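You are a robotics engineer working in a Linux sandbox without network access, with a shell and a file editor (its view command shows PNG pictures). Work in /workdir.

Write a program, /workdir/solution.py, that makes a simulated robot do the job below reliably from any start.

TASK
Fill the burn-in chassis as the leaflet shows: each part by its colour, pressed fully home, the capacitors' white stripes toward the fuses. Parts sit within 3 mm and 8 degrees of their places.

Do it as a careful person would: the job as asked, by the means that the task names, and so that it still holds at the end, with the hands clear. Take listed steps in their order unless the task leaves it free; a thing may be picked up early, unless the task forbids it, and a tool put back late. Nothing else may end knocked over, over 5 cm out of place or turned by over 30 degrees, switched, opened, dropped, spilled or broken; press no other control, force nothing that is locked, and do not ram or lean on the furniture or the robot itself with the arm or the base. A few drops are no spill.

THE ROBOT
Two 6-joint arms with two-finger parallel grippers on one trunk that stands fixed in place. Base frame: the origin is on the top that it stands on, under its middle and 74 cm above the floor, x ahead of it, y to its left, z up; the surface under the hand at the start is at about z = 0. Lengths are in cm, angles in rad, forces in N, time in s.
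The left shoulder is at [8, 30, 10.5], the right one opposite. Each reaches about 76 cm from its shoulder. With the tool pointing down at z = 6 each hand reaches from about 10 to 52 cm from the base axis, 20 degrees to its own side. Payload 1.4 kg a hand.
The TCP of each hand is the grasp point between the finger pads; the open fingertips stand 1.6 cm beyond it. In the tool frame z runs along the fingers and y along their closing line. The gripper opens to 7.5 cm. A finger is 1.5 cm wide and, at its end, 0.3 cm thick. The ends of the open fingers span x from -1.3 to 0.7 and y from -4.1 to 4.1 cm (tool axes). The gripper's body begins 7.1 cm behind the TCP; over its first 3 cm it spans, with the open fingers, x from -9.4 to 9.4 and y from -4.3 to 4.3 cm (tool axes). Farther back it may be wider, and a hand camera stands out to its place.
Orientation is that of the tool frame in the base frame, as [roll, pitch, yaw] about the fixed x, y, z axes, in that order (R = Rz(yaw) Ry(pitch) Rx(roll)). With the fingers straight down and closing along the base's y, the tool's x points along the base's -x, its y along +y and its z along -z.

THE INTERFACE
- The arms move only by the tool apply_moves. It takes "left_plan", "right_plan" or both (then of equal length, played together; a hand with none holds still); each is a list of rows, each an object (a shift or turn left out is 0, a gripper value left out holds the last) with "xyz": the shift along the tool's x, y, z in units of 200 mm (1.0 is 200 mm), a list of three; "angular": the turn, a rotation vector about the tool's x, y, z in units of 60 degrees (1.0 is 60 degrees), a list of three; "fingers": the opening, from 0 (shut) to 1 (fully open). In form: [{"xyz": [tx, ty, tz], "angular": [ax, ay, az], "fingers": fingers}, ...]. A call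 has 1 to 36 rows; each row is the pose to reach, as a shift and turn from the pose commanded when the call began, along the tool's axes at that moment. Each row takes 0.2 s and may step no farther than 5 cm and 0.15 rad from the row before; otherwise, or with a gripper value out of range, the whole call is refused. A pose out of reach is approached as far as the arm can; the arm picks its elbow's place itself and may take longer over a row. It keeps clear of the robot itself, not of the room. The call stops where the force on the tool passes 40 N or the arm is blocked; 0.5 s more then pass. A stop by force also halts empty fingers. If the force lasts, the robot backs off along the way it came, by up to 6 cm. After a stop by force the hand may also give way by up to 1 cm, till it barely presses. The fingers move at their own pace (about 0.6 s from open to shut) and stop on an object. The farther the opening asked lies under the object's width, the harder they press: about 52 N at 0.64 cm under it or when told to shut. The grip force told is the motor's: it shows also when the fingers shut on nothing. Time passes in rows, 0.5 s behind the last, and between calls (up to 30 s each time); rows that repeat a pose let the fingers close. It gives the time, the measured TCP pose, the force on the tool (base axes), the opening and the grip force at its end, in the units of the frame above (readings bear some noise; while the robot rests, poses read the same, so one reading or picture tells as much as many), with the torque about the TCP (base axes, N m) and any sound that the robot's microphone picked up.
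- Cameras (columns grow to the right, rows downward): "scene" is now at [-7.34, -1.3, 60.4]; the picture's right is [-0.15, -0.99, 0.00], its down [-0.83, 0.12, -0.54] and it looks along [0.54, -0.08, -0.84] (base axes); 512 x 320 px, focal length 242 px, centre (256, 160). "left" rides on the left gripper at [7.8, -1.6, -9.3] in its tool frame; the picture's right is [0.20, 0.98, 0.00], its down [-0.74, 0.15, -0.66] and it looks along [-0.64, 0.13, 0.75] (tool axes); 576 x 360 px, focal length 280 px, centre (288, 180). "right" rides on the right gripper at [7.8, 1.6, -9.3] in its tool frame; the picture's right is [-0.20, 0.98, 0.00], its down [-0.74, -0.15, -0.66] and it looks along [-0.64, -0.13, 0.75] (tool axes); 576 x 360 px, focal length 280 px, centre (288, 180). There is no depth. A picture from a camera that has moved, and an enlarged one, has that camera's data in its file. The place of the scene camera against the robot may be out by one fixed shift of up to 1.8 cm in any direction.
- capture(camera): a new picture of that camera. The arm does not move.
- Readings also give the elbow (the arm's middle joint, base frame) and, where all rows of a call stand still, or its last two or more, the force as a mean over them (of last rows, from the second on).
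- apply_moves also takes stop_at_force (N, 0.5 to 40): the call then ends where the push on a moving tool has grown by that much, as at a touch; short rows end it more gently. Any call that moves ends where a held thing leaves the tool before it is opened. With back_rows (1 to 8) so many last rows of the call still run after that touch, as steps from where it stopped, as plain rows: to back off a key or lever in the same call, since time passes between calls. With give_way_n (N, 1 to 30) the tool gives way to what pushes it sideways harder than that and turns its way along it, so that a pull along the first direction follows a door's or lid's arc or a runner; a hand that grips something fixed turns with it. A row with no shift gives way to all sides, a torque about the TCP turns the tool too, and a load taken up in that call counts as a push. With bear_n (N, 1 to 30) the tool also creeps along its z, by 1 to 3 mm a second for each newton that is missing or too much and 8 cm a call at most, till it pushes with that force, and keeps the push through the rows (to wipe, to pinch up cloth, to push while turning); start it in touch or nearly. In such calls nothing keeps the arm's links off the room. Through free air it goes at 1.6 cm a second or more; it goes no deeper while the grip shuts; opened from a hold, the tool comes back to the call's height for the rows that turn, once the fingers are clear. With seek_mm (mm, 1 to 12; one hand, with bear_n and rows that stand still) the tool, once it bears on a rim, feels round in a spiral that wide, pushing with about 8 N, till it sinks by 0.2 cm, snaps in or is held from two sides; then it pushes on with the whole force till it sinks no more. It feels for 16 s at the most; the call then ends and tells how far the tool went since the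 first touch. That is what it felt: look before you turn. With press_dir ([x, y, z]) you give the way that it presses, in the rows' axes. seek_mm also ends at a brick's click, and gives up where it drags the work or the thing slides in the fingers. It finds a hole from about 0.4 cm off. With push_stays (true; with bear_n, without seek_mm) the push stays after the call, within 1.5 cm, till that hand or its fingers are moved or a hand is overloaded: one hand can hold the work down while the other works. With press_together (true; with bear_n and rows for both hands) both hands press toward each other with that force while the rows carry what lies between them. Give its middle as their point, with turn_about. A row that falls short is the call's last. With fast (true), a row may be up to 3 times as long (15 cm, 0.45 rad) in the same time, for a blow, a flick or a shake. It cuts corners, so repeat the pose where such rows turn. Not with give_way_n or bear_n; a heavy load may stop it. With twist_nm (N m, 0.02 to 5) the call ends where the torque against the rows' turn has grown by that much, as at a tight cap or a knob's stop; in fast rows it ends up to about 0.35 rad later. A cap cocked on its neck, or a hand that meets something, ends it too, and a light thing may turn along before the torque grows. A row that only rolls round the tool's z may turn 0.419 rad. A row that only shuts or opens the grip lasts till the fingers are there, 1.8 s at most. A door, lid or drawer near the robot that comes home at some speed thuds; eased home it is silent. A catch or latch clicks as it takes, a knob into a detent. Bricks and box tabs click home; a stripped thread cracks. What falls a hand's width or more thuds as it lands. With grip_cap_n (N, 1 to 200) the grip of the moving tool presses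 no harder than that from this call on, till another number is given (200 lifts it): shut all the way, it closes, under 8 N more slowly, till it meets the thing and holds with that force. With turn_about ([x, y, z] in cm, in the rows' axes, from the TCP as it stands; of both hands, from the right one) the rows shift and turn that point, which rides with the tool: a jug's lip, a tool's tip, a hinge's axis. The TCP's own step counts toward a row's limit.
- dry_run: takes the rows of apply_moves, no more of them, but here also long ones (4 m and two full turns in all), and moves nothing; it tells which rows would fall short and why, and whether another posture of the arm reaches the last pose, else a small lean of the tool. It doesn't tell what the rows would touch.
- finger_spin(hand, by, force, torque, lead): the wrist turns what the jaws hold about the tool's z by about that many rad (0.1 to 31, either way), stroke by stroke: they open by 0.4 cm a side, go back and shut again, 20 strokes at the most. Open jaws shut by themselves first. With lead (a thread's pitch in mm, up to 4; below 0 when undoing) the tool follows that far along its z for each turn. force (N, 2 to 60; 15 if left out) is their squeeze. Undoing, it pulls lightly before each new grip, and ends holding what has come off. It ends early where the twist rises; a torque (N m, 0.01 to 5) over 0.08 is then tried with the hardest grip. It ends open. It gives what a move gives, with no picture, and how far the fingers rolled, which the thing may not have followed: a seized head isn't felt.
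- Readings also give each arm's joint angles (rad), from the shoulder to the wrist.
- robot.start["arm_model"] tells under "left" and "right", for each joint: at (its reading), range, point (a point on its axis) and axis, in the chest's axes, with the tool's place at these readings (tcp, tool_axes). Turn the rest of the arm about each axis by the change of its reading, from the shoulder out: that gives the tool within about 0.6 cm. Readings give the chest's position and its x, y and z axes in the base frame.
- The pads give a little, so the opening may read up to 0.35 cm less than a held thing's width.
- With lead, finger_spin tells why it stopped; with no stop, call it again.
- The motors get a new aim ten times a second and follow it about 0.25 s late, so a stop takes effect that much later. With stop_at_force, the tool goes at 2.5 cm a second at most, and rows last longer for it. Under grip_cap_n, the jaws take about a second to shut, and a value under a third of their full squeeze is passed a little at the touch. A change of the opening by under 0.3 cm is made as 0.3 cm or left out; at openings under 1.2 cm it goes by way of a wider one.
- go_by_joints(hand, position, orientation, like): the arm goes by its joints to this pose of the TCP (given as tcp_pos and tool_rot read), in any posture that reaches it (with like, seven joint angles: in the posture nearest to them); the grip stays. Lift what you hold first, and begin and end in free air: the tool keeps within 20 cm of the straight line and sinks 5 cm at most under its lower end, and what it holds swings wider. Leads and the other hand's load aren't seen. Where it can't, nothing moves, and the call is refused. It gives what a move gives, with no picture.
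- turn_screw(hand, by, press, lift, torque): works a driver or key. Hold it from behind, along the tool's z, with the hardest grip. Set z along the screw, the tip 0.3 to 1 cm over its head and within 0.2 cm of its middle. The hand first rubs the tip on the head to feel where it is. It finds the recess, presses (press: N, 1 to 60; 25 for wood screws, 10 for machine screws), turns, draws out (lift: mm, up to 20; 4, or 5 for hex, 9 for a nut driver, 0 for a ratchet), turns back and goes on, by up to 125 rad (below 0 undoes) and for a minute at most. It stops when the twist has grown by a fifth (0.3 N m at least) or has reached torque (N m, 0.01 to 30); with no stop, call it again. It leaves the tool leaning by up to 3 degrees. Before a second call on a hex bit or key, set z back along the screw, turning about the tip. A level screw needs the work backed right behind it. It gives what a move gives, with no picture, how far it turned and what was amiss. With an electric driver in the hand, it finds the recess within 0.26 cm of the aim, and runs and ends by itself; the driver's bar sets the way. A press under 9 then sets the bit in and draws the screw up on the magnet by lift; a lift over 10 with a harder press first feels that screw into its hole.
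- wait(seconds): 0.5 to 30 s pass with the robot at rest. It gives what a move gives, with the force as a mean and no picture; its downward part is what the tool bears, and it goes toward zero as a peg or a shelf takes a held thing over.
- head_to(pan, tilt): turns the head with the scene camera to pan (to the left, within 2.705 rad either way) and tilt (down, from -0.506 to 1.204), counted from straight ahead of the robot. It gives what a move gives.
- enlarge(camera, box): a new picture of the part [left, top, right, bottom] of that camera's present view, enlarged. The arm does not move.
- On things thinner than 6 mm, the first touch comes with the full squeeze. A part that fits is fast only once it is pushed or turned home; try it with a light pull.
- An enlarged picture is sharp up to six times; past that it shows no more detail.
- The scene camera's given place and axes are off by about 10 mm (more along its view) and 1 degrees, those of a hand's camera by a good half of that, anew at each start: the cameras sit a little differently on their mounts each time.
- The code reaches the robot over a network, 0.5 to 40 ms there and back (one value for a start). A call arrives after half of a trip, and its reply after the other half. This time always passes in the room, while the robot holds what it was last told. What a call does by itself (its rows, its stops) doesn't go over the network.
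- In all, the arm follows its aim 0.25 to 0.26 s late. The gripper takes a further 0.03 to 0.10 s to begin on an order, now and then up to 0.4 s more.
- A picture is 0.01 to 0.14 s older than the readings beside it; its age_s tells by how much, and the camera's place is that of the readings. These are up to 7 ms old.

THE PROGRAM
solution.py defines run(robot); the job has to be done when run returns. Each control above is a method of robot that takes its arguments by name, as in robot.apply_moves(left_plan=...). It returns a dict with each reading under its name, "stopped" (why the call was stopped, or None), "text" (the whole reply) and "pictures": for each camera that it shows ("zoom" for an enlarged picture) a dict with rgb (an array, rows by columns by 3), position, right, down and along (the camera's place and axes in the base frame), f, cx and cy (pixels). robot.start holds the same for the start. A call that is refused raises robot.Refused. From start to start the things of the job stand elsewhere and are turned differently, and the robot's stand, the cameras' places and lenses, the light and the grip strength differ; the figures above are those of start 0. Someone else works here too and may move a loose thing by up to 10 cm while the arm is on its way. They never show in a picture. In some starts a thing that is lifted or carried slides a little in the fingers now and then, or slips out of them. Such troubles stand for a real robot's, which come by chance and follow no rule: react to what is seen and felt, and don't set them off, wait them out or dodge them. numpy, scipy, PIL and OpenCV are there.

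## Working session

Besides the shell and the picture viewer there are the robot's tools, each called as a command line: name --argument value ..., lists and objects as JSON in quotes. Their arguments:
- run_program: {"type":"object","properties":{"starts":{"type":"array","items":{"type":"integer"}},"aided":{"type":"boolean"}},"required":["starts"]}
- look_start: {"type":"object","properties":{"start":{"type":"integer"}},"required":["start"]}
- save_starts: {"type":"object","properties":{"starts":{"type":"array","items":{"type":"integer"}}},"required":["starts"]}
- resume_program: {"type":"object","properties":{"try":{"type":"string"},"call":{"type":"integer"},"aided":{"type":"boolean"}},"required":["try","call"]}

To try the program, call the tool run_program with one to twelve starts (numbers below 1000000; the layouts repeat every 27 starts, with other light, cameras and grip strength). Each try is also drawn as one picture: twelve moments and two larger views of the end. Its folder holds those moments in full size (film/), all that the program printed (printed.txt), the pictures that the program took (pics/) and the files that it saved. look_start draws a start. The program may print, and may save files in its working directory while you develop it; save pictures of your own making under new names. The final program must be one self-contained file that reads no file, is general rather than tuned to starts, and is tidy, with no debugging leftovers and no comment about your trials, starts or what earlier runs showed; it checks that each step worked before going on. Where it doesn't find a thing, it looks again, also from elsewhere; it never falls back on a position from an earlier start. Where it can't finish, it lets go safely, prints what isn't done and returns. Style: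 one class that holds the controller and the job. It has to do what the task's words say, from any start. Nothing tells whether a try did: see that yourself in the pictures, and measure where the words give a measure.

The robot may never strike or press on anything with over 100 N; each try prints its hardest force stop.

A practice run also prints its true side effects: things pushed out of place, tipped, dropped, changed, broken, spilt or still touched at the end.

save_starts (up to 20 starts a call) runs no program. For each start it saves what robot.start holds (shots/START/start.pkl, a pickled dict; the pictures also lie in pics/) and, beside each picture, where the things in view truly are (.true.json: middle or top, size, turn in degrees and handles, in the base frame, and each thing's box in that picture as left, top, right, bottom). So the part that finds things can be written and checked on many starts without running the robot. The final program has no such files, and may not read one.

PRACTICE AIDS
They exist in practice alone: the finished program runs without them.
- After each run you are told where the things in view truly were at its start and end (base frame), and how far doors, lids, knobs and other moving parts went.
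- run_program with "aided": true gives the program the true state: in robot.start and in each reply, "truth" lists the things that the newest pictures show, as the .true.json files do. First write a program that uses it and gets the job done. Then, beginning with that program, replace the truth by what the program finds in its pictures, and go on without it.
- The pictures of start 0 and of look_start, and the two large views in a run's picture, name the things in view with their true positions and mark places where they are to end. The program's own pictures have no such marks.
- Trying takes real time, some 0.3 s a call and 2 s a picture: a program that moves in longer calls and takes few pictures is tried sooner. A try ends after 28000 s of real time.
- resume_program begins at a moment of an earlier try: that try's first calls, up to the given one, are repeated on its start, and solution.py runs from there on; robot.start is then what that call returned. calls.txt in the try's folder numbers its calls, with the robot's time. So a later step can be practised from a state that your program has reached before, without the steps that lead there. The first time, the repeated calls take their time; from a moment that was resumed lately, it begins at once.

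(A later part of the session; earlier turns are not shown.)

```bash
cd /workdir; cat src/25*.py src/40*.py; cat src/50*.py
```

```text
# ---------------------------------------------------------------- the gripper, in its tool frame

TIP = 1.6  # how far the fingertips stand beyond the TCP
# Cross sections of a finger: z, least and greatest x, and thickness.
FINGER = np.array([(TIP, -0.55, 0.65, 0.3), (-0.7, -2.6, 0.7, 0.7), (-4.9, -7.3, 0.7, 2.3), (-6.5, -10.0, 0.7, 2.3)])
APEX = np.array([0.7, 0, TIP])  # the corner of the shut fingertips that the hand's camera sees
PALM = Record(centre=(-4.4, 0, -8.0), half=(5.2, 4.4, 2.1))
MOTOR = Record(centre=(-4.4, 0, -15.5), half=(3.2, 3.2, 5.5))
# The points at which a gripper stands out farthest.
OUTPOSTS = np.r_[grid((-9.6, 0.8), (-4.4, 4.4), (-5.5, -10)), grid([10], (-3.6, 3.6), (-7.4, -11.8)),
                 grid((-7.6, -1.2), (-3.2, 3.2), [-21]), grid([0], (-3, 3), [TIP])]


def camera_blocks(side):
    return [Record(centre=(8.0, 1.4 * side, -9.6), half=(2.0, 2.2, 2.2)),
            Record(centre=(3.0, 0.7 * side, -10.6), half=(3.5, 2.2, 1.2))]


def finger_bodies(width, opened=0.0):
    """The fingers at this opening, with the room that they take in opening further."""
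    sections = [np.array([(x, y, z) for x in (low, high) for y in (width / 2, width / 2 + thick + opened)])
                for z, low, high, thick in FINGER]
    return [solid(np.r_[a, b] * (1, sign, 1)) for a, b in zip(sections, sections[1:]) for sign in (-1, 1)]


def hand_bodies(width, sides, opened=0.0):
    """The gripper as convex bodies, with a camera on each of the given sides."""
    blocks = [PALM, MOTOR] + [piece for side in sides for piece in camera_blocks(side)]
    return finger_bodies(width, opened) + [solid(corners(b.centre, b.half)) for b in blocks]


def finger_points(width, opened=0.0):
    """Points all over the fingers, closest together at their tips."""
    points = []
    for z in TIP - np.array([0, 0.4, 0.8, 1.2, 1.7, 2.3, 3.0, 3.8, 4.7, 5.6, 6.5]):
        low, high, thick = (np.interp(-z, -FINGER[:, 0], FINGER[:, i]) for i in (1, 2, 3))
        across = np.linspace(low, high, 3 if z > 0.5 else 5)
        points.append(grid(across, (width / 2, width / 2 + thick + opened), [z]))
    points = np.concatenate(points)
    return np.r_[points, points * (1, -1, 1)]


def bulk_points(sides):
    """Points on the rest of the gripper."""
    blocks = [PALM, MOTOR] + [piece for side in sides for piece in camera_blocks(side)]
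    points = []
    for piece in blocks:
        cells = grid(*[np.linspace(-1, 1, 2 + int(h / 1.6)) for h in piece.half])
        points.append(piece.centre + cells[abs(cells).max(1) == 1] * piece.half)
    return np.concatenate(points)


# ---------------------------------------------------------------- the robot, in its base frame

LAG = np.array([6, 6, 16, 13, 12, 12]) / 1000  # how far friction keeps each joint behind its aim
PLAY = np.array([3.7, 1.4, 0.6, 1.8, 2.0, 4.0]) / 1000  # how far each link trails its motor
SCATTER = np.array([1.3, 2.8, 4.5, 2.5, 2.0, 4.0]) / 1000  # how far a small move of a joint may miss
STIFFNESS = np.array([80, 80, 80, 40, 10, 10]) * 100.0  # N cm a radian
# How far the stand, and each arm's joints, base and tool, may be from where they are told to be.
ERROR_SIZES = np.r_[1.5, 1.5, 0.2, 0.003, 0.003, 0.02,
                    np.tile(np.repeat([0.03, 0.03, 0.4, 0.015, 0.15, 0.01], 3), 2)]
SHOULDER = np.eye(6)[1]
LIMB = 4.5  # radius of the arm's links
OPEN = 7.5
TRUNK = solid(block(-2, 0, (6, 5), 0, 65))
AISLE = solid(block(30, 66, (40, 19), -10, 80))  # kept free beside the table's left edge
MEETING_ZONE = ((16, -8, 9), (30, 8, 18))  # where a part is passed from hand to hand
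PARKING = {"left": rigid(about(EY, -0.35) @ DOWN, (30, 32, 20)),
           "right": rigid(about(EZ, -1.3) @ about(EY, -0.2) @ DOWN, (13, -54, 18))}


def friction_lag(chain, q):
    """How far each joint stays behind its aim; the shoulder's friction grows with its load."""
    _, points, axes = forward(chain, q)
    elbow, wrist = (points[2:4] - points[1]) @ np.cross(axes[1], axes[0])
    return LAG + SHOULDER * 0.137e-3 * abs(1.2 * elbow + 2.5 * wrist + 6)


def own_room(chain, q):
    """How far the gripper stays from the foot and the upper arm of its own arm."""
    pose, points, _ = forward(chain, q)
    hand = carry(pose, OUTPOSTS)
    foot, shoulder, elbow = (points[..., None, i, :] for i in range(3))
    room = []
    for start, end in ((foot - 6 * EZ, foot + 4 * EZ), (shoulder, elbow)):
        along = np.sum((hand - start) * (end - start), -1) / length(end - start) ** 2
        room.append(length(hand - start - along.clip(0, 1)[..., None] * (end - start)).min(-1))
    return np.minimum(*room) - 6.5


def limb_points(chain, q):
    """Points along the middle of the upper arm, the forearm and the wrist, five on each."""
    points = forward(chain, q)[1][..., 1:5, :]
    along = np.linspace(0, 1, 5)[:, None]
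    return points[..., :-1, None, :] * (1 - along) + points[..., 1:, None, :] * along


def limb_body(line):
    ball = unit(np.r_[np.eye(3), -np.eye(3), corners((0, 0, 0), (1, 1, 1))]) * LIMB * 1.1
    return solid(np.r_[line[0] + ball, line[-1] + ball])


# ---------------------------------------------------------------- grips: poses of a part in the tool frame

PAD = grid(np.arange(-2.6, 0.7, 0.15), [0], np.arange(TIP - 0.075, -0.7, -0.15))
PAD = PAD[PAD[:, 0] > np.interp(-PAD[:, 2], -FINGER[:, 0], FINGER[:, 1])]
PAD_GIVE = 0.08  # by how much the opening reads less than a held part's width
HOVER = 0.6  # how high the pins are lined up over their holes
NEVER = 99.0  # the cost of what cannot be done
GRASP_TOLERANCE = np.array([0.08, 0.08, 0.1, 0.03, 0.03, 0.03])
SEAT_TOLERANCE = np.array([0.02, 0.02, 0.12, 0.018, 0.018, 0.018])


def grip_set(shape, leans, rolls, spots, depths):
    """Grips with the fingertips so deep beyond a spot on the part's axis; angles in degrees."""
    lean, roll, spot, depth = grid(leans, rolls, spots, depths).T
    return (rigid(about(EY, np.radians(lean)), (TIP - depth)[:, None] * EZ)
            @ rigid(about(EZ, np.radians(roll)), -spot[:, None] * shape.half[2] * EZ))


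def pick_grips(shape):
    rolls = range(0, 360, 15 if shape.name == "capacitor" else 90)
    grips = grip_set(shape, range(0, 360, 15), rolls, (-0.45, 0, 0.45), (0, 0.15, 0.3, 0.5, 0.8))
    return grips[grip_costs(shape, grips) < NEVER]


def passing_grips(shape):
    """The grips with which a hand may take a part from the other."""
    rolls = range(0, 360, 30 if shape.name == "capacitor" else 90)
    grips = np.r_[grip_set(shape, (-36, -18, 0, 18, 36), rolls, [-1], (1.15, 1.7)),
                  grip_set(shape, (-150, 180, 150), rolls, [1], (1.15, 1.6)),
                  grip_set(shape, (-90, 90), rolls, [0.45], [0.5])]
    return grips[grip_costs(shape, grips) < NEVER]


def grip_widths(shape, grips):
    if shape.name == "capacitor":
        return np.full(grips.shape[:-2], 2 * shape.half[0])
    half = shape.half + 0.07 * (shape.name == "fuse") + KINDS[shape.name].pin / 2 * EZ
    return 2 * half[abs(grips[..., 1, :3]).argmax(-1)]


def grip_costs(shape, grips):
    """How unsure the grips are, by the area on which the pads hold."""
    points = abs(carry(invert(grips), PAD))
    held = (points < shape.half - 0.08).all(-1)
    if shape.name == "capacitor":
        held &= length(points[..., :2]) < 0.45
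    area = held.sum(-1) * 0.15 ** 2
    return np.where(area > 0.55, 0.9 * ramp(area, 2.0, 0.55) ** 2, NEVER)


def entry(shape, grip):
    """How far the fingertips go past the nearest point of the part to get to the grip."""
    return TIP - carry(grip, np.r_[shape.body.points, shape.tips])[:, 2].min()


def twins(shape):
    """The turns that leave a part the same."""
    return np.array([np.eye(4)] if shape.name == "capacitor" else [np.eye(4), HALF_TURN])


def squared(shape, grips):
    """The grips as they are once both pads lie flat on the part."""
    across = grips[..., 1, :3] * (1, 1, 0) + 1e-9 * EX
    if shape.name != "capacitor":
        across = across * (abs(across) == abs(across).max(-1, keepdims=True))
    across = (grips[..., :3, :3] @ unit(across)[..., None])[..., 0]
    spin = unit(np.cross(across, EY)) * np.arccos(across[..., 1:2].clip(-1, 1))
    return nudge(grips, np.concatenate([-grips[..., :3, 3] * EY, spin], -1))


def finger_room(shape, grips, tools, bodies, slack=0.0, opened=0.0):
    """How far the fingers, wider than the part by the slack on each side, are from the bodies."""
    widths, room = grip_widths(shape, grips), np.zeros(len(grips))
    for width in np.unique(widths):
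        points = carry(tools[widths == width], finger_points(width + 2 * slack, opened))
        room[widths == width] = distance(bodies, points, 1.5).min(-1)
    return room


def hand_room(shape, grips, others):
    """How far a hand at each of the grips is from a second hand at each of the others."""
    def one_way(first, second):
        tools, widths = invert(second), grip_widths(shape, second)
        points = [carry(tool, np.r_[finger_points(width, 0.45), OUTPOSTS]) for tool, width in zip(tools, widths)]
        points, own = np.array(points), grip_widths(shape, first)
        hands = {width: hand_bodies(width, (-1, 1), 0.45) for width in np.unique(own)}
        return np.array([distance(hands[width], carry(grip, points), 1.0).min(-1) for grip, width in zip(first, own)])

    return np.minimum(one_way(grips, others), one_way(others, grips).T)


def fit_held(view, part, width, rng):
    """The grip on a part that best explains a view in the tool frame and the fingers' opening."""
    shape = part.shape
    seen = witness(view, shape, part.colour, part.pose)

    def belief(grips, prior):
        steps = gap(prior, grips)
        return -0.12 * ramp(length(steps[..., 3:]), 0.08, 0.4) - 0.06 * ramp(length(steps[..., :3]), 0.2, 0.7)

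    def fit_near(prior):
        scatter = np.array([0.3, 0, 0.3, 0.1, 0.15, 0.1])
        found = climb(lambda grips: rate(seen, squared(shape, grips)) + belief(grips, prior),
                      nudge(prior, rng.normal(size=(400, 6)) * scatter * 1.3), scatter / 1.5, 16, rng)
        fits = [refine_held(view, part, grip) for grip in [prior] + distinct(shape, squared(shape, found), 4)]
        for fit in fits:
            fit.score = rate(seen, fit.pose[None], True)[0] + 0.5 * (fit.share - 1) + belief(fit.pose, prior)
        return max(fits, key=lambda fit: fit.score)

    fit = fit_near(squared(shape, part.pose))
    misfit = (grip_widths(shape, fit.pose @ shape.turns) - PAD_GIVE - width) / 0.2
    part.votes = part.votes + vote(seen, fit.pose) - 0.3 * np.minimum(misfit ** 2, 4)
    if part.votes.max() > part.votes[0] + 0.03:
        best = shape.turns[part.votes.argmax()]
        part.votes = part.votes[abs(best @ shape.turns[:, None] - shape.turns).sum((2, 3)).argmin(1)]
        fit = fit_near(squared(shape, fit.pose @ best))
    fit.shown = tinted_share(view, part, fit.pose)
    return fit


def refine_held(view, part, grip):
    """Fit a held part's outline; it can slide and swing between the pads, and a round one can roll."""
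    square = squared(part.shape, grip)
    frame = rigid(about(EY, np.arctan2(square[0, 2], square[2, 2])))
    slack = [0.3, 0.04, 0.3, 0.02, 0.1, 0.3 if part.shape.name == "capacitor" else 0.02]
    fit = refine([Record(**{**vars(view), "pose": invert(frame) @ view.pose})], part.shape, part.colour,
                 invert(frame) @ grip, slack, (0.25, 0.2, 0.12, 0.08, 0.05), invert(frame) @ square)
    fit.pose = frame @ fit.pose
    return fit


def fit_offered(view, part, pose, rng):
    """The pose of a part in the other hand, which holds it at about this pose."""
    shape = part.shape
    seen = witness(view, shape, part.colour, pose)
    scatter = np.array([0.45, 0.45, 0.45, 0.04, 0.04, 0.04])
    found = climb(lambda poses: rate(seen, poses) - 0.02 * length(gap(pose, poses) / scatter).clip(max=5),
                  nudge(pose, rng.normal(size=(500, 6)) * scatter), scatter / 2, 12, rng)[0]
    fit = refine([view], shape, part.colour, found, [0.2, 0.2, 0.2, 0.03, 0.03, 0.03],
                 prior=rigid(pose[:3, :3], found[:3, 3]))
    fit.votes = vote(seen, fit.pose)
    return fit


def seated_height(view, part, socket):
    """How far a part in the socket stands above its place; far if it is not seen there."""
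    home = home_pose(socket)
    poses = shift(np.arange(0, 2, 0.1)[:, None] * EZ) @ home
    ratings = rate(witness(view, part.shape, part.colour, home), poses, True)
    fit = refine([view], part.shape, part.colour, poses[ratings.argmax()], [0.04, 0.04, 0.5, 0.02, 0.02, 0.05],
                 (0.2, 0.12, 0.08, 0.05))
    return fit.pose[2, 3] - home[2, 3] if fit.share > 0.3 and ratings.max() > 0.15 else FAR


class ChassisFiller:
    """The controller of both arms and the job. A setback is raised as a RuntimeError."""

    def __init__(self, robot):
        self.robot = robot
        self.rng = np.random.default_rng(1)
        start = robot.start
        chest = rigid(np.array(start["chest axes"]).T, start["chest position"])
        self.head = Record(name="scene", pose=None, gains=np.ones(3), lens=start["pictures"]["scene"])
        self.arms = []
        for name, side in (("left", -1), ("right", 1)):
            self.arms.append(Record(
                name=name, side=side, chain=make_chain(start["arm_model"][name], chest), gains=np.ones(3),
                lens=start["pictures"][name], sense=np.zeros(6), opening=OPEN, held=None, sightings=[]))
        self.read(start)
        for arm in self.arms:
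            arm.mount = invert(forward(arm.chain, arm.q)[0]) @ camera_pose(arm.lens)
        self.stand = np.eye(4)
        self.errors = np.zeros(len(ERROR_SIZES))
        self.set_errors(self.errors)
        self.room = []  # what stands still, the parts in their sockets included
        self.loose = []
        self.wanted = {}
        self.placed = {}
        self.tables = {}
        self.meetings = None

    def other(self, arm):
        return self.arms[arm is self.arms[0]]

    # ------------------------------------------------------------ joint control

    def read(self, reply):
        """Take in the readings of a reply."""
        for arm in self.arms:
            spin = Rotation.from_euler("xyz", reply[arm.name + "_tool_rot"]).as_matrix()
            arm.q = inverse(arm.chain, rigid(spin, reply[arm.name + "_tcp_pos"]))[0]
            arm.angles = arm.q - PLAY * arm.sense
            arm.width = reply[arm.name + "_width"]
            arm.force = np.array(reply[arm.name + "_wrist_force"])

    def anchor(self, arm):
        """Command the pose that the arm is in, so that later rows start from a known pose."""
        arm.aim = np.clip(arm.q, arm.chain.low + 0.01, arm.chain.high - 0.01)
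        pose = forward(arm.chain, arm.aim)[0]
        self.read(self.robot.go_by_joints(
            hand=arm.name, position=pose[:3, 3].tolist(),
            orientation=Rotation.from_matrix(pose[:3, :3]).as_euler("xyz").tolist()))

    def play(self, arm, aims, opening=None, **options):
        """Send the joints through these aims; a move that is cut short is a setback."""
        path = [arm.aim]
        for aim in np.clip(aims, arm.chain.low + 0.005, arm.chain.high - 0.005):
            poses = forward(arm.chain, np.linspace(path[-1], aim, 9))[0]
            steps = gap(poses[:-1], poses[1:])
            rows = 8 * max(length(steps[:, :3]).max() / 4.6, length(steps[:, 3:]).max() / 0.14)
            path += list(np.linspace(path[-1], aim, int(rows) + 2)[1:])
        while len(path) > 1:
            poses = forward(arm.chain, np.array(path[:37]))[0]
            steps = gap(np.eye(4), invert(poses[0]) @ poses[1:])
            steps = steps[np.maximum.accumulate(length(steps[:, 3:])) < 2.9]  # under half a turn a call
            plan = [{"xyz": (step[:3] / 20).tolist(), "angular": (step[3:] * 3 / np.pi).tolist()} for step in steps]
            if opening is not None:
                arm.opening = min(opening, OPEN)
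                plan[0]["fingers"] = arm.opening / OPEN
            reply = self.robot.apply_moves(**{arm.name + "_plan": plan}, **options)
            self.read(reply)
            path = path[len(plan):]
            arm.aim = path[0]
            if reply["stopped"] or "out of reach" in reply["text"] or "would meet" in reply["text"]:
                self.anchor(arm)
                raise RuntimeError(reply["stopped"] or "the arm fell short")

    def drive(self, arm, path, opening=None, push=0.0):
        """Take the links along a path of angles, each aim leading by what friction holds back."""
        aims, aim, reached = [], arm.aim, arm.angles
        for angles in path:
            moving = abs(angles - reached) > 0.001
            arm.sense = np.where(moving, np.sign(angles - reached), arm.sense)
            reached = np.where(moving, angles, reached)
            aim = np.where(moving, angles + arm.sense * (friction_lag(arm.chain, angles) + PLAY), aim)
            aims.append(aim)
        self.play(arm, aims + [aim + push], opening)

    def relax(self, arm):
        """Aim each joint at where it is, so that it does not creep on."""
        self.play(arm, [arm.q])

    def set_fingers(self, arm, opening):
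        self.play(arm, [arm.aim], opening)

    def tool(self, arm, angles=None):
        """The tool's pose in the world, now or at the given angles."""
        angles = arm.angles if angles is None else angles
        return arm.base @ forward(arm.chain, angles + arm.offsets)[0] @ arm.tip

    def solve(self, arm, poses):
        """The angles for tool poses in the world, and how far these are from a limit."""
        angles, reachable = inverse(arm.chain, invert(arm.base) @ poses @ invert(arm.tip))
        angles = angles - arm.offsets
        margins = np.minimum(angles - arm.chain.low, arm.chain.high - angles) - (0, 0, 0, 0, 0.25, 0)
        return angles, np.where(reachable, margins.min(-1), -1.0)

    def glide(self, arm, goal, step=1.0):
        """Take the tool straight to a pose, so many cm a row."""
        start = self.tool(arm)
        way = gap(start, goal)
        count = int(max(length(way[:3]), length(way[3:]) * 12) / step) + 1
        angles, margins = self.solve(arm, nudge(start, np.arange(1, count + 1)[:, None] / count * way))
        if margins[-1] < -0.05:
            raise RuntimeError("the pose is out of reach")
        self.drive(arm, angles)

    def best_step(self, arm, grip, goal, tolerance):
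        """The step of the joints that most surely takes what rides at the grip to the goal.

        Each joint that moves adds its scatter, so a small step is left to the finest joints.
        """
        pose = self.tool(arm) @ grip
        rates = gap(pose, self.tool(arm, arm.angles + 1e-4 * np.eye(6)) @ grip).T * 1e4 / tolerance[:, None]
        error = gap(pose, goal) / tolerance
        choices = grid(*[(0, 1)] * 6)
        steps = np.linalg.pinv(rates * choices[:, None], 1e-6) @ error
        misses = length(steps @ rates.T - error) ** 2 + choices @ (length(rates.T) * SCATTER) ** 2
        ends = arm.angles + steps
        allowed = (((ends > arm.chain.low + 0.02) & (ends < arm.chain.high - 0.02)) | (choices == 0)).all(1)
        return steps[np.argmin(misses + 1e6 * ~(allowed & (abs(steps).max(1) < 0.3)))]

    def steer(self, arm, goal, tolerance, tries=2):
        """Bring the tool to a nearby pose, within the tolerance of each coordinate if it can."""
        for _ in range(tries):
            if length(gap(self.tool(arm), goal) / tolerance) < 1.5:
                break
            step = self.best_step(arm, np.eye(4), goal, tolerance)
            if step.any():
                self.drive(arm, np.linspace(arm.angles, arm.angles + step, 3)[1:])

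    # ------------------------------------------------------------ routes

    def hand(self, arm):
        """The bodies of the gripper and of what it holds, where they are now."""
        bodies = hand_bodies(arm.width, [arm.side]) + (part_bodies(arm.held) if arm.held else [])
        return [moved(body, self.tool(arm)) for body in bodies]

    def limbs(self, arm, angles=None):
        lines = limb_points(arm.chain, (arm.angles if angles is None else angles) + arm.offsets)
        return [limb_body(carry(arm.base, line)) for line in lines]

    def frame(self, arm):
        """What stands still around the robot itself."""
        return [moved(body, arm.base) for body in (TRUNK, AISLE)]

    def loose_bodies(self, without=None):
        return [body for part in self.loose if part is not without for body in part_bodies(part)]

    def obstacles(self, arm):
        other = self.other(arm)
        return self.room + self.loose_bodies() + self.frame(arm) + self.hand(other) + self.limbs(other)

    def headroom(self, arm, angles, bodies, width=OPEN):
        """How far the arm, with what it holds, is from the bodies at each of these angles."""
        points = [finger_points(width), bulk_points([arm.side])]
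        points += [body.points for body in part_bodies(arm.held)] if arm.held else []
        hand = distance(bodies, carry(self.tool(arm, angles), np.concatenate(points)), 6.0).min(-1)
        limbs = limb_points(arm.chain, angles + arm.offsets)[:, 1:].reshape(len(angles), -1, 3)
        limbs = distance(bodies, carry(arm.base, limbs), 6.0 + LIMB).min(-1) - LIMB
        return np.min([hand, limbs, own_room(arm.chain, angles)], 0)

    def route(self, arm, goal, width):
        """Angles to pass through, so that the arm gets to the goal clear of everything."""
        bodies, start, up = self.obstacles(arm), arm.angles, -SHOULDER
        routes = [[start + a * up, goal + b * up] for a, b in product((0, 0.12, 0.25, 0.45), repeat=2)]
        routes += [[start + 0.15 * up, (start + goal) / 2 + 0.3 * up + detour, goal + 0.15 * up]
                   for detour in self.rng.normal(size=(30, 6)) * (0.25, 0.25, 0.3, 0.4, 0.3, 0.3)]
        routes = [np.clip([start, *vias, goal], arm.chain.low + 0.02, arm.chain.high - 0.02) for vias in routes]
        best, least = None, np.inf
        for vias in sorted(routes, key=lambda vias: (abs(np.diff(vias, axis=0)) @ (3, 3, 2, 1, 1, 1)).sum()):
            angles = np.concatenate([np.linspace(a, b, int(abs(b - a) @ (30, 30, 20, 12, 10, 6) / 1.5) + 2)
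                                     for a, b in zip(vias, vias[1:])])
            room = self.headroom(arm, angles, bodies, width)
            poses = self.tool(arm, angles)
            gone = np.cumsum(np.r_[0, length(gap(poses[:-1], poses[1:]) * (1, 1, 1, 8, 8, 8))])
            needed = np.minimum(room[0] + 0.2 * gone, room[-1] + 0.2 * (gone[-1] - gone)).clip(max=2.8)
            if (needed - room).max() < least:
                best, least = vias, (needed - room).max()
            if least < 0.3:
                break
        if least > 2:
            raise RuntimeError("there is no clear way")
        return best[1:]

    def travel(self, arm, goal, opening=None):
        """Take the arm to these angles through free air."""
        vias = self.route(arm, goal, max(arm.width, opening or 0))
        self.drive(arm, np.repeat(vias, 2, axis=0)[:-1], opening)

    def park(self, arm):
        goal = inverse(arm.chain, PARKING[arm.name])[0]
        if abs(goal - arm.angles).max() > 0.05:
            self.travel(arm, goal)
```

```bash
cd /workdir; cat src/55*.py src/60*.py
```

```text
    # ------------------------------------------------------------ cameras and calibration

    def camera(self, eye):
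        return eye.pose if eye is self.head else self.tool(eye) @ eye.mount

    def look(self, eye, target=None, zoom=1.0):
        """A view from the head or a hand, enlarged around the target if there is one."""
        if target is None:
            return make_view(self.robot.capture(camera=eye.name)["pictures"][eye.name], self.camera(eye), eye.gains)
        size = np.array(eye.lens["rgb"].shape[1::-1])
        local = carry(invert(self.camera(eye)), [target])[0]
        pixel = (eye.lens["cx"], eye.lens["cy"]) + eye.lens["f"] * local[:2] / max(local[2], 1)
        corner = np.clip(pixel - size / zoom / 2, 0, size - size / zoom)
        reply = self.robot.enlarge(camera=eye.name, box=np.r_[corner, corner + size / zoom].tolist())
        return make_view(reply["pictures"]["zoom"], self.camera(eye), eye.gains)

    def arm_bodies(self):
        return [body for arm in self.arms for body in self.hand(arm) + self.limbs(arm)]

    def screens(self, eye):
        """The robot's bodies that can hide things from this camera."""
        if eye is self.head:
            return self.arm_bodies()
        own = finger_bodies(eye.width) + (part_bodies(eye.held) if eye.held else [])
        other = self.other(eye)
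        return [moved(body, self.tool(eye)) for body in own] + self.hand(other) + self.limbs(other)

    def sights(self, arm, target, near, far, room):
        """Angles at which the hand's camera looks at the target, with so much room around the arm."""
        back = unit(self.rng.normal(size=(900, 3)) * (0.5, 0.5, 0.2) + EZ)
        right = unit(np.cross(back, self.rng.normal(size=back.shape)))
        cameras = rigid(np.stack([right, np.cross(right, back), -back], -1),
                        target + back * self.rng.uniform(near, far, (len(back), 1)))
        angles, margins = self.solve(arm, cameras @ invert(arm.mount))
        angles = angles[margins > 0.1][:150]
        return angles[self.headroom(arm, angles, self.obstacles(arm)) > room] if len(angles) else angles

    def set_errors(self, errors):
        """Apply errors of the robot's stand and of each arm's joints, base and tool to the model."""
        errors = errors * ERROR_SIZES
        for arm, (offsets, base, tip) in zip(self.arms, errors[6:].reshape(2, 3, 6)):
            arm.offsets, arm.tip = offsets, nudge(np.eye(4), tip)
            arm.base = nudge(np.eye(4), errors[:6]) @ self.stand @ nudge(np.eye(4), base)

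    def learn(self, arm, camera):
        """Refit the model of the arms, given that this hand's camera is now at this pose."""
        def misses(errors):
            self.set_errors(errors)
            found = [errors]
            for arm in self.arms:
                if arm.sightings:
                    angles, poses = map(np.array, zip(*arm.sightings))
                    miss = gap(poses, self.tool(arm, angles)) / (0.06, 0.06, 0.06, 0.004, 0.004, 0.004)
                    found.append((miss / (1 + (miss / 3) ** 2) ** 0.25).ravel())
            return np.concatenate(found)

        arm.sightings = [(angles, pose) for angles, pose in arm.sightings if length(angles - arm.angles) > 0.1]
        arm.sightings.append((arm.angles, camera @ invert(arm.mount)))
        self.errors = least_squares(misses, self.errors, max_nfev=12).x
        self.set_errors(self.errors)

    def find_mount(self, arm):
        """Find where the camera sits on the hand, by the fingertips open and shut."""
        for x, y in ((15, 17), (12, 12), (19, 22), (22, 12)):
            pose = rigid(about(EZ, arm.side) @ DOWN, (x, -y * arm.side, 11))
            self.travel(arm, inverse(arm.chain, pose)[0])
            views, widths = [], []
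            for opening in (0, OPEN):
                self.play(arm, [arm.aim] * 6, opening)
                views.append(self.look(arm, carry(self.tool(arm), [APEX])[0], 2.2))
                widths.append(arm.width)
            mount = fit_mount(views, widths[1], arm.mount)
            if mount is not None:
                arm.mount = mount
                return
        raise RuntimeError(f"the {arm.name} camera does not show the fingertips")

    def calibrate(self, arm):
        """Look at the chassis from many postures, to learn where the arm truly is."""
        colours = []
        for _ in range(14):
            known = len(arm.sightings)
            if known == 7:
                arm.gains = BOARD_COLOUR / np.median(np.concatenate(colours), 0)
                return
            target = np.array([0, -3 * arm.side, PANEL_TOP]) + self.rng.normal(size=3) * (1.5, 2, 0)
            sights = self.sights(arm, target, 19, 34, 5.5 if known < 2 else 3.5)
            if not len(sights):
                continue
            novelty = [length((sights - angles) * (2, 1.5, 1.5, 1, 1, 0.6)) for angles, _ in arm.sightings]
            merit = (np.min(novelty, 0) if known else 0) - 0.3 * length(sights - arm.angles)
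            self.travel(arm, sights[np.argmax(merit)])
            view = mask_off(self.look(arm), self.screens(arm))
            fit = fit_chassis(view, self.rng, 2.0 if known < 2 else 0.8)
            if fit:
                view.pose = fit.camera
                self.learn(arm, fit.camera)
                colours.append(board_colours(mask_off(view, self.room + self.screens(arm))))
        raise RuntimeError(f"the {arm.name} camera does not show the chassis")

    # ------------------------------------------------------------ finding things

    def turn_head(self, pan, tilt):
        """Turn the head; gives its view in the base frame."""
        self.read(self.robot.head_to(pan=float(pan), tilt=float(tilt)))
        picture = self.robot.capture(camera="scene")["pictures"]["scene"]
        self.head.pose = camera_pose(picture)
        return make_view(picture, self.head.pose, self.head.gains)

    def find_chassis(self):
        """Find the chassis, turn the head to it and set the world frame on it."""
        for pan, tilt in product((-0.25, 0.35, -0.85), (0.95, 0.65)):
            for guess in chassis_guesses(self.turn_head(pan, tilt)):
                ahead = guess[:3, 3] - self.head.pose[:3, 3]
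                whole = self.turn_head(np.arctan2(ahead[1], ahead[0]), np.arctan2(-ahead[2], length(ahead[:2])))
                view = self.look(self.head, guess[:3, 3] + PANEL_TOP * EZ, 3.5)
                ways = [Record(**{**vars(view), "pose": flip @ invert(guess) @ view.pose})
                        for flip in (np.eye(4), HALF_TURN)]
                fits = [fit for fit in (fit_chassis(way, self.rng, 1.0) for way in ways) if fit]
                if fits:
                    self.head.pose = whole.pose = max(fits, key=lambda fit: fit.matched).camera
                    chassis = view.pose @ invert(self.head.pose)
                    yaw = np.arctan2(chassis[1, 0], chassis[0, 0])
                    self.stand = invert(rigid(about(EZ, yaw), chassis[:3, 3] * (1, 1, 0)))
                    self.set_errors(self.errors)
                    self.room = list(FIXTURES)
                    self.meetings = self.stand @ rigid(Rotation.random(3000, random_state=self.rng).as_matrix(),
                                                       self.rng.uniform(*MEETING_ZONE, (3000, 3)))
                    colours = board_colours(mask_off(whole, FIXTURES + self.arm_bodies()))
                    self.head.gains = BOARD_COLOUR / np.median(colours, 0)
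                    return
        raise RuntimeError("the chassis was not found")

    def read_leaflet(self):
        """Find the leaflet and read from it which colour goes into each socket."""
        for y, zoom in product((-15, 5, -35, 25), (3, 2)):
            for _, sheet in leaflet_panels(self.look(self.head, (20, y, 6), zoom)):
                view = self.look(self.head, sheet[:3, 3] + np.mean(PANEL_LEVELS) * EZ, 6)
                for quad, sheet in leaflet_panels(view):
                    self.wanted = read_panel(view, quad) or {}
                    if self.wanted:
                        self.room.append(solid(carry(sheet, LEAFLET)))
                        return
        raise RuntimeError("the leaflet could not be read")

    def supports(self, place, without=None):
        """The bodies near a place on which a part could rest."""
        return [body for body in self.room + self.loose_bodies(without) if distance([body], place[None], 6)[0] < 6]

    def collect(self, eye, view):
        """Bring the list of loose parts up to date with a view."""
        screens = self.screens(eye)
        self.loose = [part for part in self.loose
                      if still_there(mask_off(view, self.room + screens + self.loose_bodies(part)), part)]
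        tried = np.zeros((0, 3))
        while len(tried) < 20:
            spots = coloured_spots(view, self.room[len(FIXTURES):] + screens + self.loose_bodies())
            spot = next((spot for spot in spots if (length(tried - spot.place) > 1).all()), None)
            if spot is None:
                break
            tried = np.r_[tried, [spot.place]]
            close = self.look(eye, spot.place, 6 if eye is self.head else 2.2)
            close = mask_off(close, self.room + screens + self.loose_bodies())
            part = recognise([close], spot.place, spot.colour, self.supports(spot.place), self.rng)
            if part:
                part.view, part.misses = close, 0
                self.loose.append(part)

    def survey(self):
        """With the arms out of the way, look over the whole table with the head."""
        for arm in self.arms:
            self.park(arm)
        for x, y in ((6, 0), (4, 27), (4, -27), (-18, 22), (-18, -22)):
            self.collect(self.head, self.look(self.head, (x, y, 0), 2))

    # ------------------------------------------------------------ planning

    def seating_costs(self, arm, shape, grips, socket):
        """How hard it is to seat the part with each of the grips."""
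        tools = home_pose(socket) @ invert(grips)
        lift = shift((KINDS[shape.name].pin + HOVER + 0.3) * EZ)
        margins = np.minimum(self.solve(arm, tools)[1], self.solve(arm, lift @ tools)[1])
        lean = np.arccos(grips[:, 2, 2].clip(-1, 1))
        costs = np.full(len(grips), NEVER)
        fine = np.flatnonzero((margins > 0.02) & (lean < 0.85))
        if len(fine):
            grips, tools, bodies = grips[fine], tools[fine], self.room + self.loose_bodies()
            room = finger_room(shape, grips, tools, bodies, opened=0.35)
            bulk = distance(bodies, carry(tools, bulk_points([arm.side]))).min(-1)
            tips = carry(invert(grips), [TIP * EZ, (TIP - 1) * EZ - 0.4 * EX])
            slant = np.arccos(np.sum(unit(grips[:, :3, 3] - arm.mount[:3, 3]) * grips[:, :3, 2], 1))
            costs[fine] = (ramp(slant, 0.7, 0.25) ** 2 + 0.6 * lean[fine] ** 2 + 0.8 * ramp(margins[fine], 0.15, 0.02) ** 2
                           + 0.8 * ramp(room, 0.6, 0.1) ** 2 + 0.5 * ramp(bulk, 2, 0.7)
                           + ramp(length(tips[..., :2].mean(1)), 0.4, 1.4) + grip_costs(shape, grips)
                           + NEVER * ((room < 0.1) | (bulk < 0.7) | (slant < 0.22)))
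        return costs

    def meeting_merits(self, arm, grips):
        """How well the arm, with each of the grips, holds the part at each of the meeting poses."""
        merits = np.zeros((len(grips), len(self.meetings)), np.float32)
        for merit, grip in zip(merits, grips):
            tools = self.meetings @ invert(grip)
            angles, margins = self.solve(arm, tools)
            high = carry(tools, OUTPOSTS)[..., 2].min(-1) > 7.5
            merit[:] = np.where(high, np.minimum(margins, 1.45 - angles[:, 2]).clip(max=0.4), -1)
        return merits

    def passing_costs(self, arm, shape, grips):
        """The cost of passing the part from this arm, at each of the grips, to each grip of the other."""
        table = self.passing_table(shape)
        room = hand_room(shape, grips, table.grips)
        reach = np.zeros(room.shape)
        for i, merits in enumerate(self.meeting_merits(arm, grips)):
            clear, useful = np.flatnonzero(room[i] > 0.15), merits > 0.05
            both = np.minimum(table.merits[self.other(arm).name][clear][:, useful], merits[useful])
            reach[i, clear] = both.max(1, initial=0)
        return (1 + 1.5 * ramp(room, 0.7, 0.15) ** 2 + 0.8 * ramp(reach, 0.3, 0.08) ** 2
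                + 0.5 * grip_costs(shape, table.grips) + NEVER * (reach < 0.08))

    def passing_table(self, shape):
        """The grips for passing a kind of part, and what it costs to go from one to the next."""
        if shape.name not in self.tables:
            grips = passing_grips(shape)
            merits = {arm.name: self.meeting_merits(arm, grips) for arm in self.arms}
            table = self.tables[shape.name] = Record(grips=grips, merits=merits)
            table.costs = {arm.name: self.passing_costs(arm, shape, grips) for arm in self.arms}
        return self.tables[shape.name]

    def direct_costs(self, arm, shape, grips, socket):
        return np.array([self.seating_costs(arm, shape, grips @ twin, socket) for twin in twins(shape)])

    def relay_costs(self, arm, shape, grips, socket):
        """The cost of getting the part home by way of each grip of the other hand."""
        table = self.passing_table(shape)
        left = direct = {each.name: self.direct_costs(each, shape, table.grips, socket).min(0) for each in self.arms}
        for _ in range(2):
            left = {each.name: np.minimum(direct[each.name], (table.costs[each.name] + left[self.other(each).name]).min(1))
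                    for each in self.arms}
        return self.passing_costs(arm, shape, grips) + left[self.other(arm).name]

    def pick_options(self, arm, part):
        """The best ways for the arm to take hold of a loose part, with the slack of the open fingers."""
        shape, ground, loose = part.shape, FIXTURES[:2], self.loose_bodies(part)
        walls = self.room[2:] + self.frame(arm)
        grips = pick_grips(shape)
        grips = grips[(part.pose @ invert(grips))[:, 2, 2] < -0.35]
        tools = part.pose @ invert(grips)
        angles, margins = self.solve(arm, np.array([tools, tools @ shift(-4.5 * EZ), shift(2 * EZ) @ tools]))
        keep = np.flatnonzero(margins.min(0) > 0.03)
        keep = keep[finger_room(shape, grips[keep], tools[keep], ground, 0.4) > -0.03]
        if not len(keep):
            return None
        grips, tools, angles, margins = grips[keep], tools[keep], angles[:, keep], margins.min(0)[keep]
        slacks, costs = np.array([0.3, 0.5, 0.8]), []
        for slack in slacks:
            room = np.minimum(finger_room(shape, grips, tools, walls, slack), slack)
            crowd = finger_room(shape, grips, tools, loose, slack)
            costs.append(1.5 * ramp(room, 0.7, 0) ** 2 + 6 * np.maximum(-room, 0) + NEVER * (room < -0.3)
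                         + 2 * ramp(crowd, 0.4, -0.6) ** 2)
        bulk = distance(ground + walls + loose, carry(tools, bulk_points([arm.side]))).min(-1)
        folded = np.minimum(own_room(arm.chain, angles[0]), own_room(arm.chain, angles[1]))
        slacks, costs = slacks[np.argmin(costs, 0)], np.min(costs, 0)
        costs += (grip_costs(shape, grips) + 0.6 * (1 + tools[:, 2, 2]) + 0.5 * ramp(margins, 0.15, 0.03) ** 2
                  + 0.6 * abs(tools[:, 2, 1]) + 0.5 * ramp(bulk, 2, 0.5) + NEVER * ((bulk < 0.5) | (folded < 0.5)))
        chosen = []
        for i in np.argsort(costs)[:np.sum(costs < NEVER)]:
            if len(chosen) < 36 and all(abs(gap(tools[i], tools[chosen])) @ (1, 1, 0.2, 3, 3, 3) > 0.6):
                chosen.append(i)
        return Record(grips=grips[chosen], slacks=slacks[chosen], costs=costs[chosen]) if chosen else None

    def plan_pick(self, arms, parts, socket, near=None):
        """The cheapest way to get one of the parts into the socket, starting near a pose if given."""
        best = Record(cost=NEVER)
        for arm, part in product(arms, parts):
            options = self.pick_options(arm, part)
            if options is None:
                continue
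            tools = part.pose @ invert(options.grips)
            costs = options.costs + 0.7 * part.misses + 0.1 * part.misses * self.rng.normal(size=len(tools))
            if near is not None:
                costs = costs + 0.4 * ramp(length(gap(near, tools)[:, 3:]), 0.1, 0.7)
            onward = self.direct_costs(arm, part.shape, options.grips, socket).min(0)
            if costs.min() + 1 < min(best.cost, (costs + onward).min()):
                onward = np.minimum(onward, self.relay_costs(arm, part.shape, options.grips, socket).min(1))
            i = np.argmin(costs + onward)
            if costs[i] + onward[i] < best.cost:
                opening = grip_widths(part.shape, options.grips[i]) + 2 * options.slacks[i]
                best = Record(cost=costs[i] + onward[i], arm=arm, part=part, socket=socket, tool=tools[i],
                              grip=options.grips[i], opening=opening, onward=onward[i])
        return best if best.cost < NEVER else None

    def plan_meeting(self, giver, costs):
        """Where the hands meet for the cheapest pass: the giver's angles and the taker's grip."""
        taker, part = self.other(giver), giver.held
        table = self.passing_table(part.shape)
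        own = self.meeting_merits(giver, part.pose[None])[0]
        bodies = self.room + self.loose_bodies() + self.frame(giver)
        for i in np.argsort(costs)[:min(np.sum(costs < NEVER), 12)]:
            merits = np.minimum(own, table.merits[taker.name][i])
            meetings = self.meetings[merits > 0.06]
            holding = self.solve(giver, meetings @ invert(part.pose))[0]
            merits = merits[merits > 0.06] - 0.015 * meetings[:, 2, 3] - 0.02 * length(holding - giver.angles)
            for k in np.argsort(-merits)[:20]:
                tool = meetings[k] @ invert(table.grips[i])
                taking, margins = self.solve(taker, np.array([tool, tool @ shift(-7 * EZ)]))
                if (margins.min() > 0.03
                        and self.headroom(giver, holding[k:k + 1], bodies + self.limbs(taker, taking[0]), 4)[0] > 2
                        and self.headroom(taker, taking, bodies + self.limbs(giver, holding[k]), 4).min() > 2):
                    return holding[k], table.grips[i]
        raise RuntimeError("the hands cannot meet")
```

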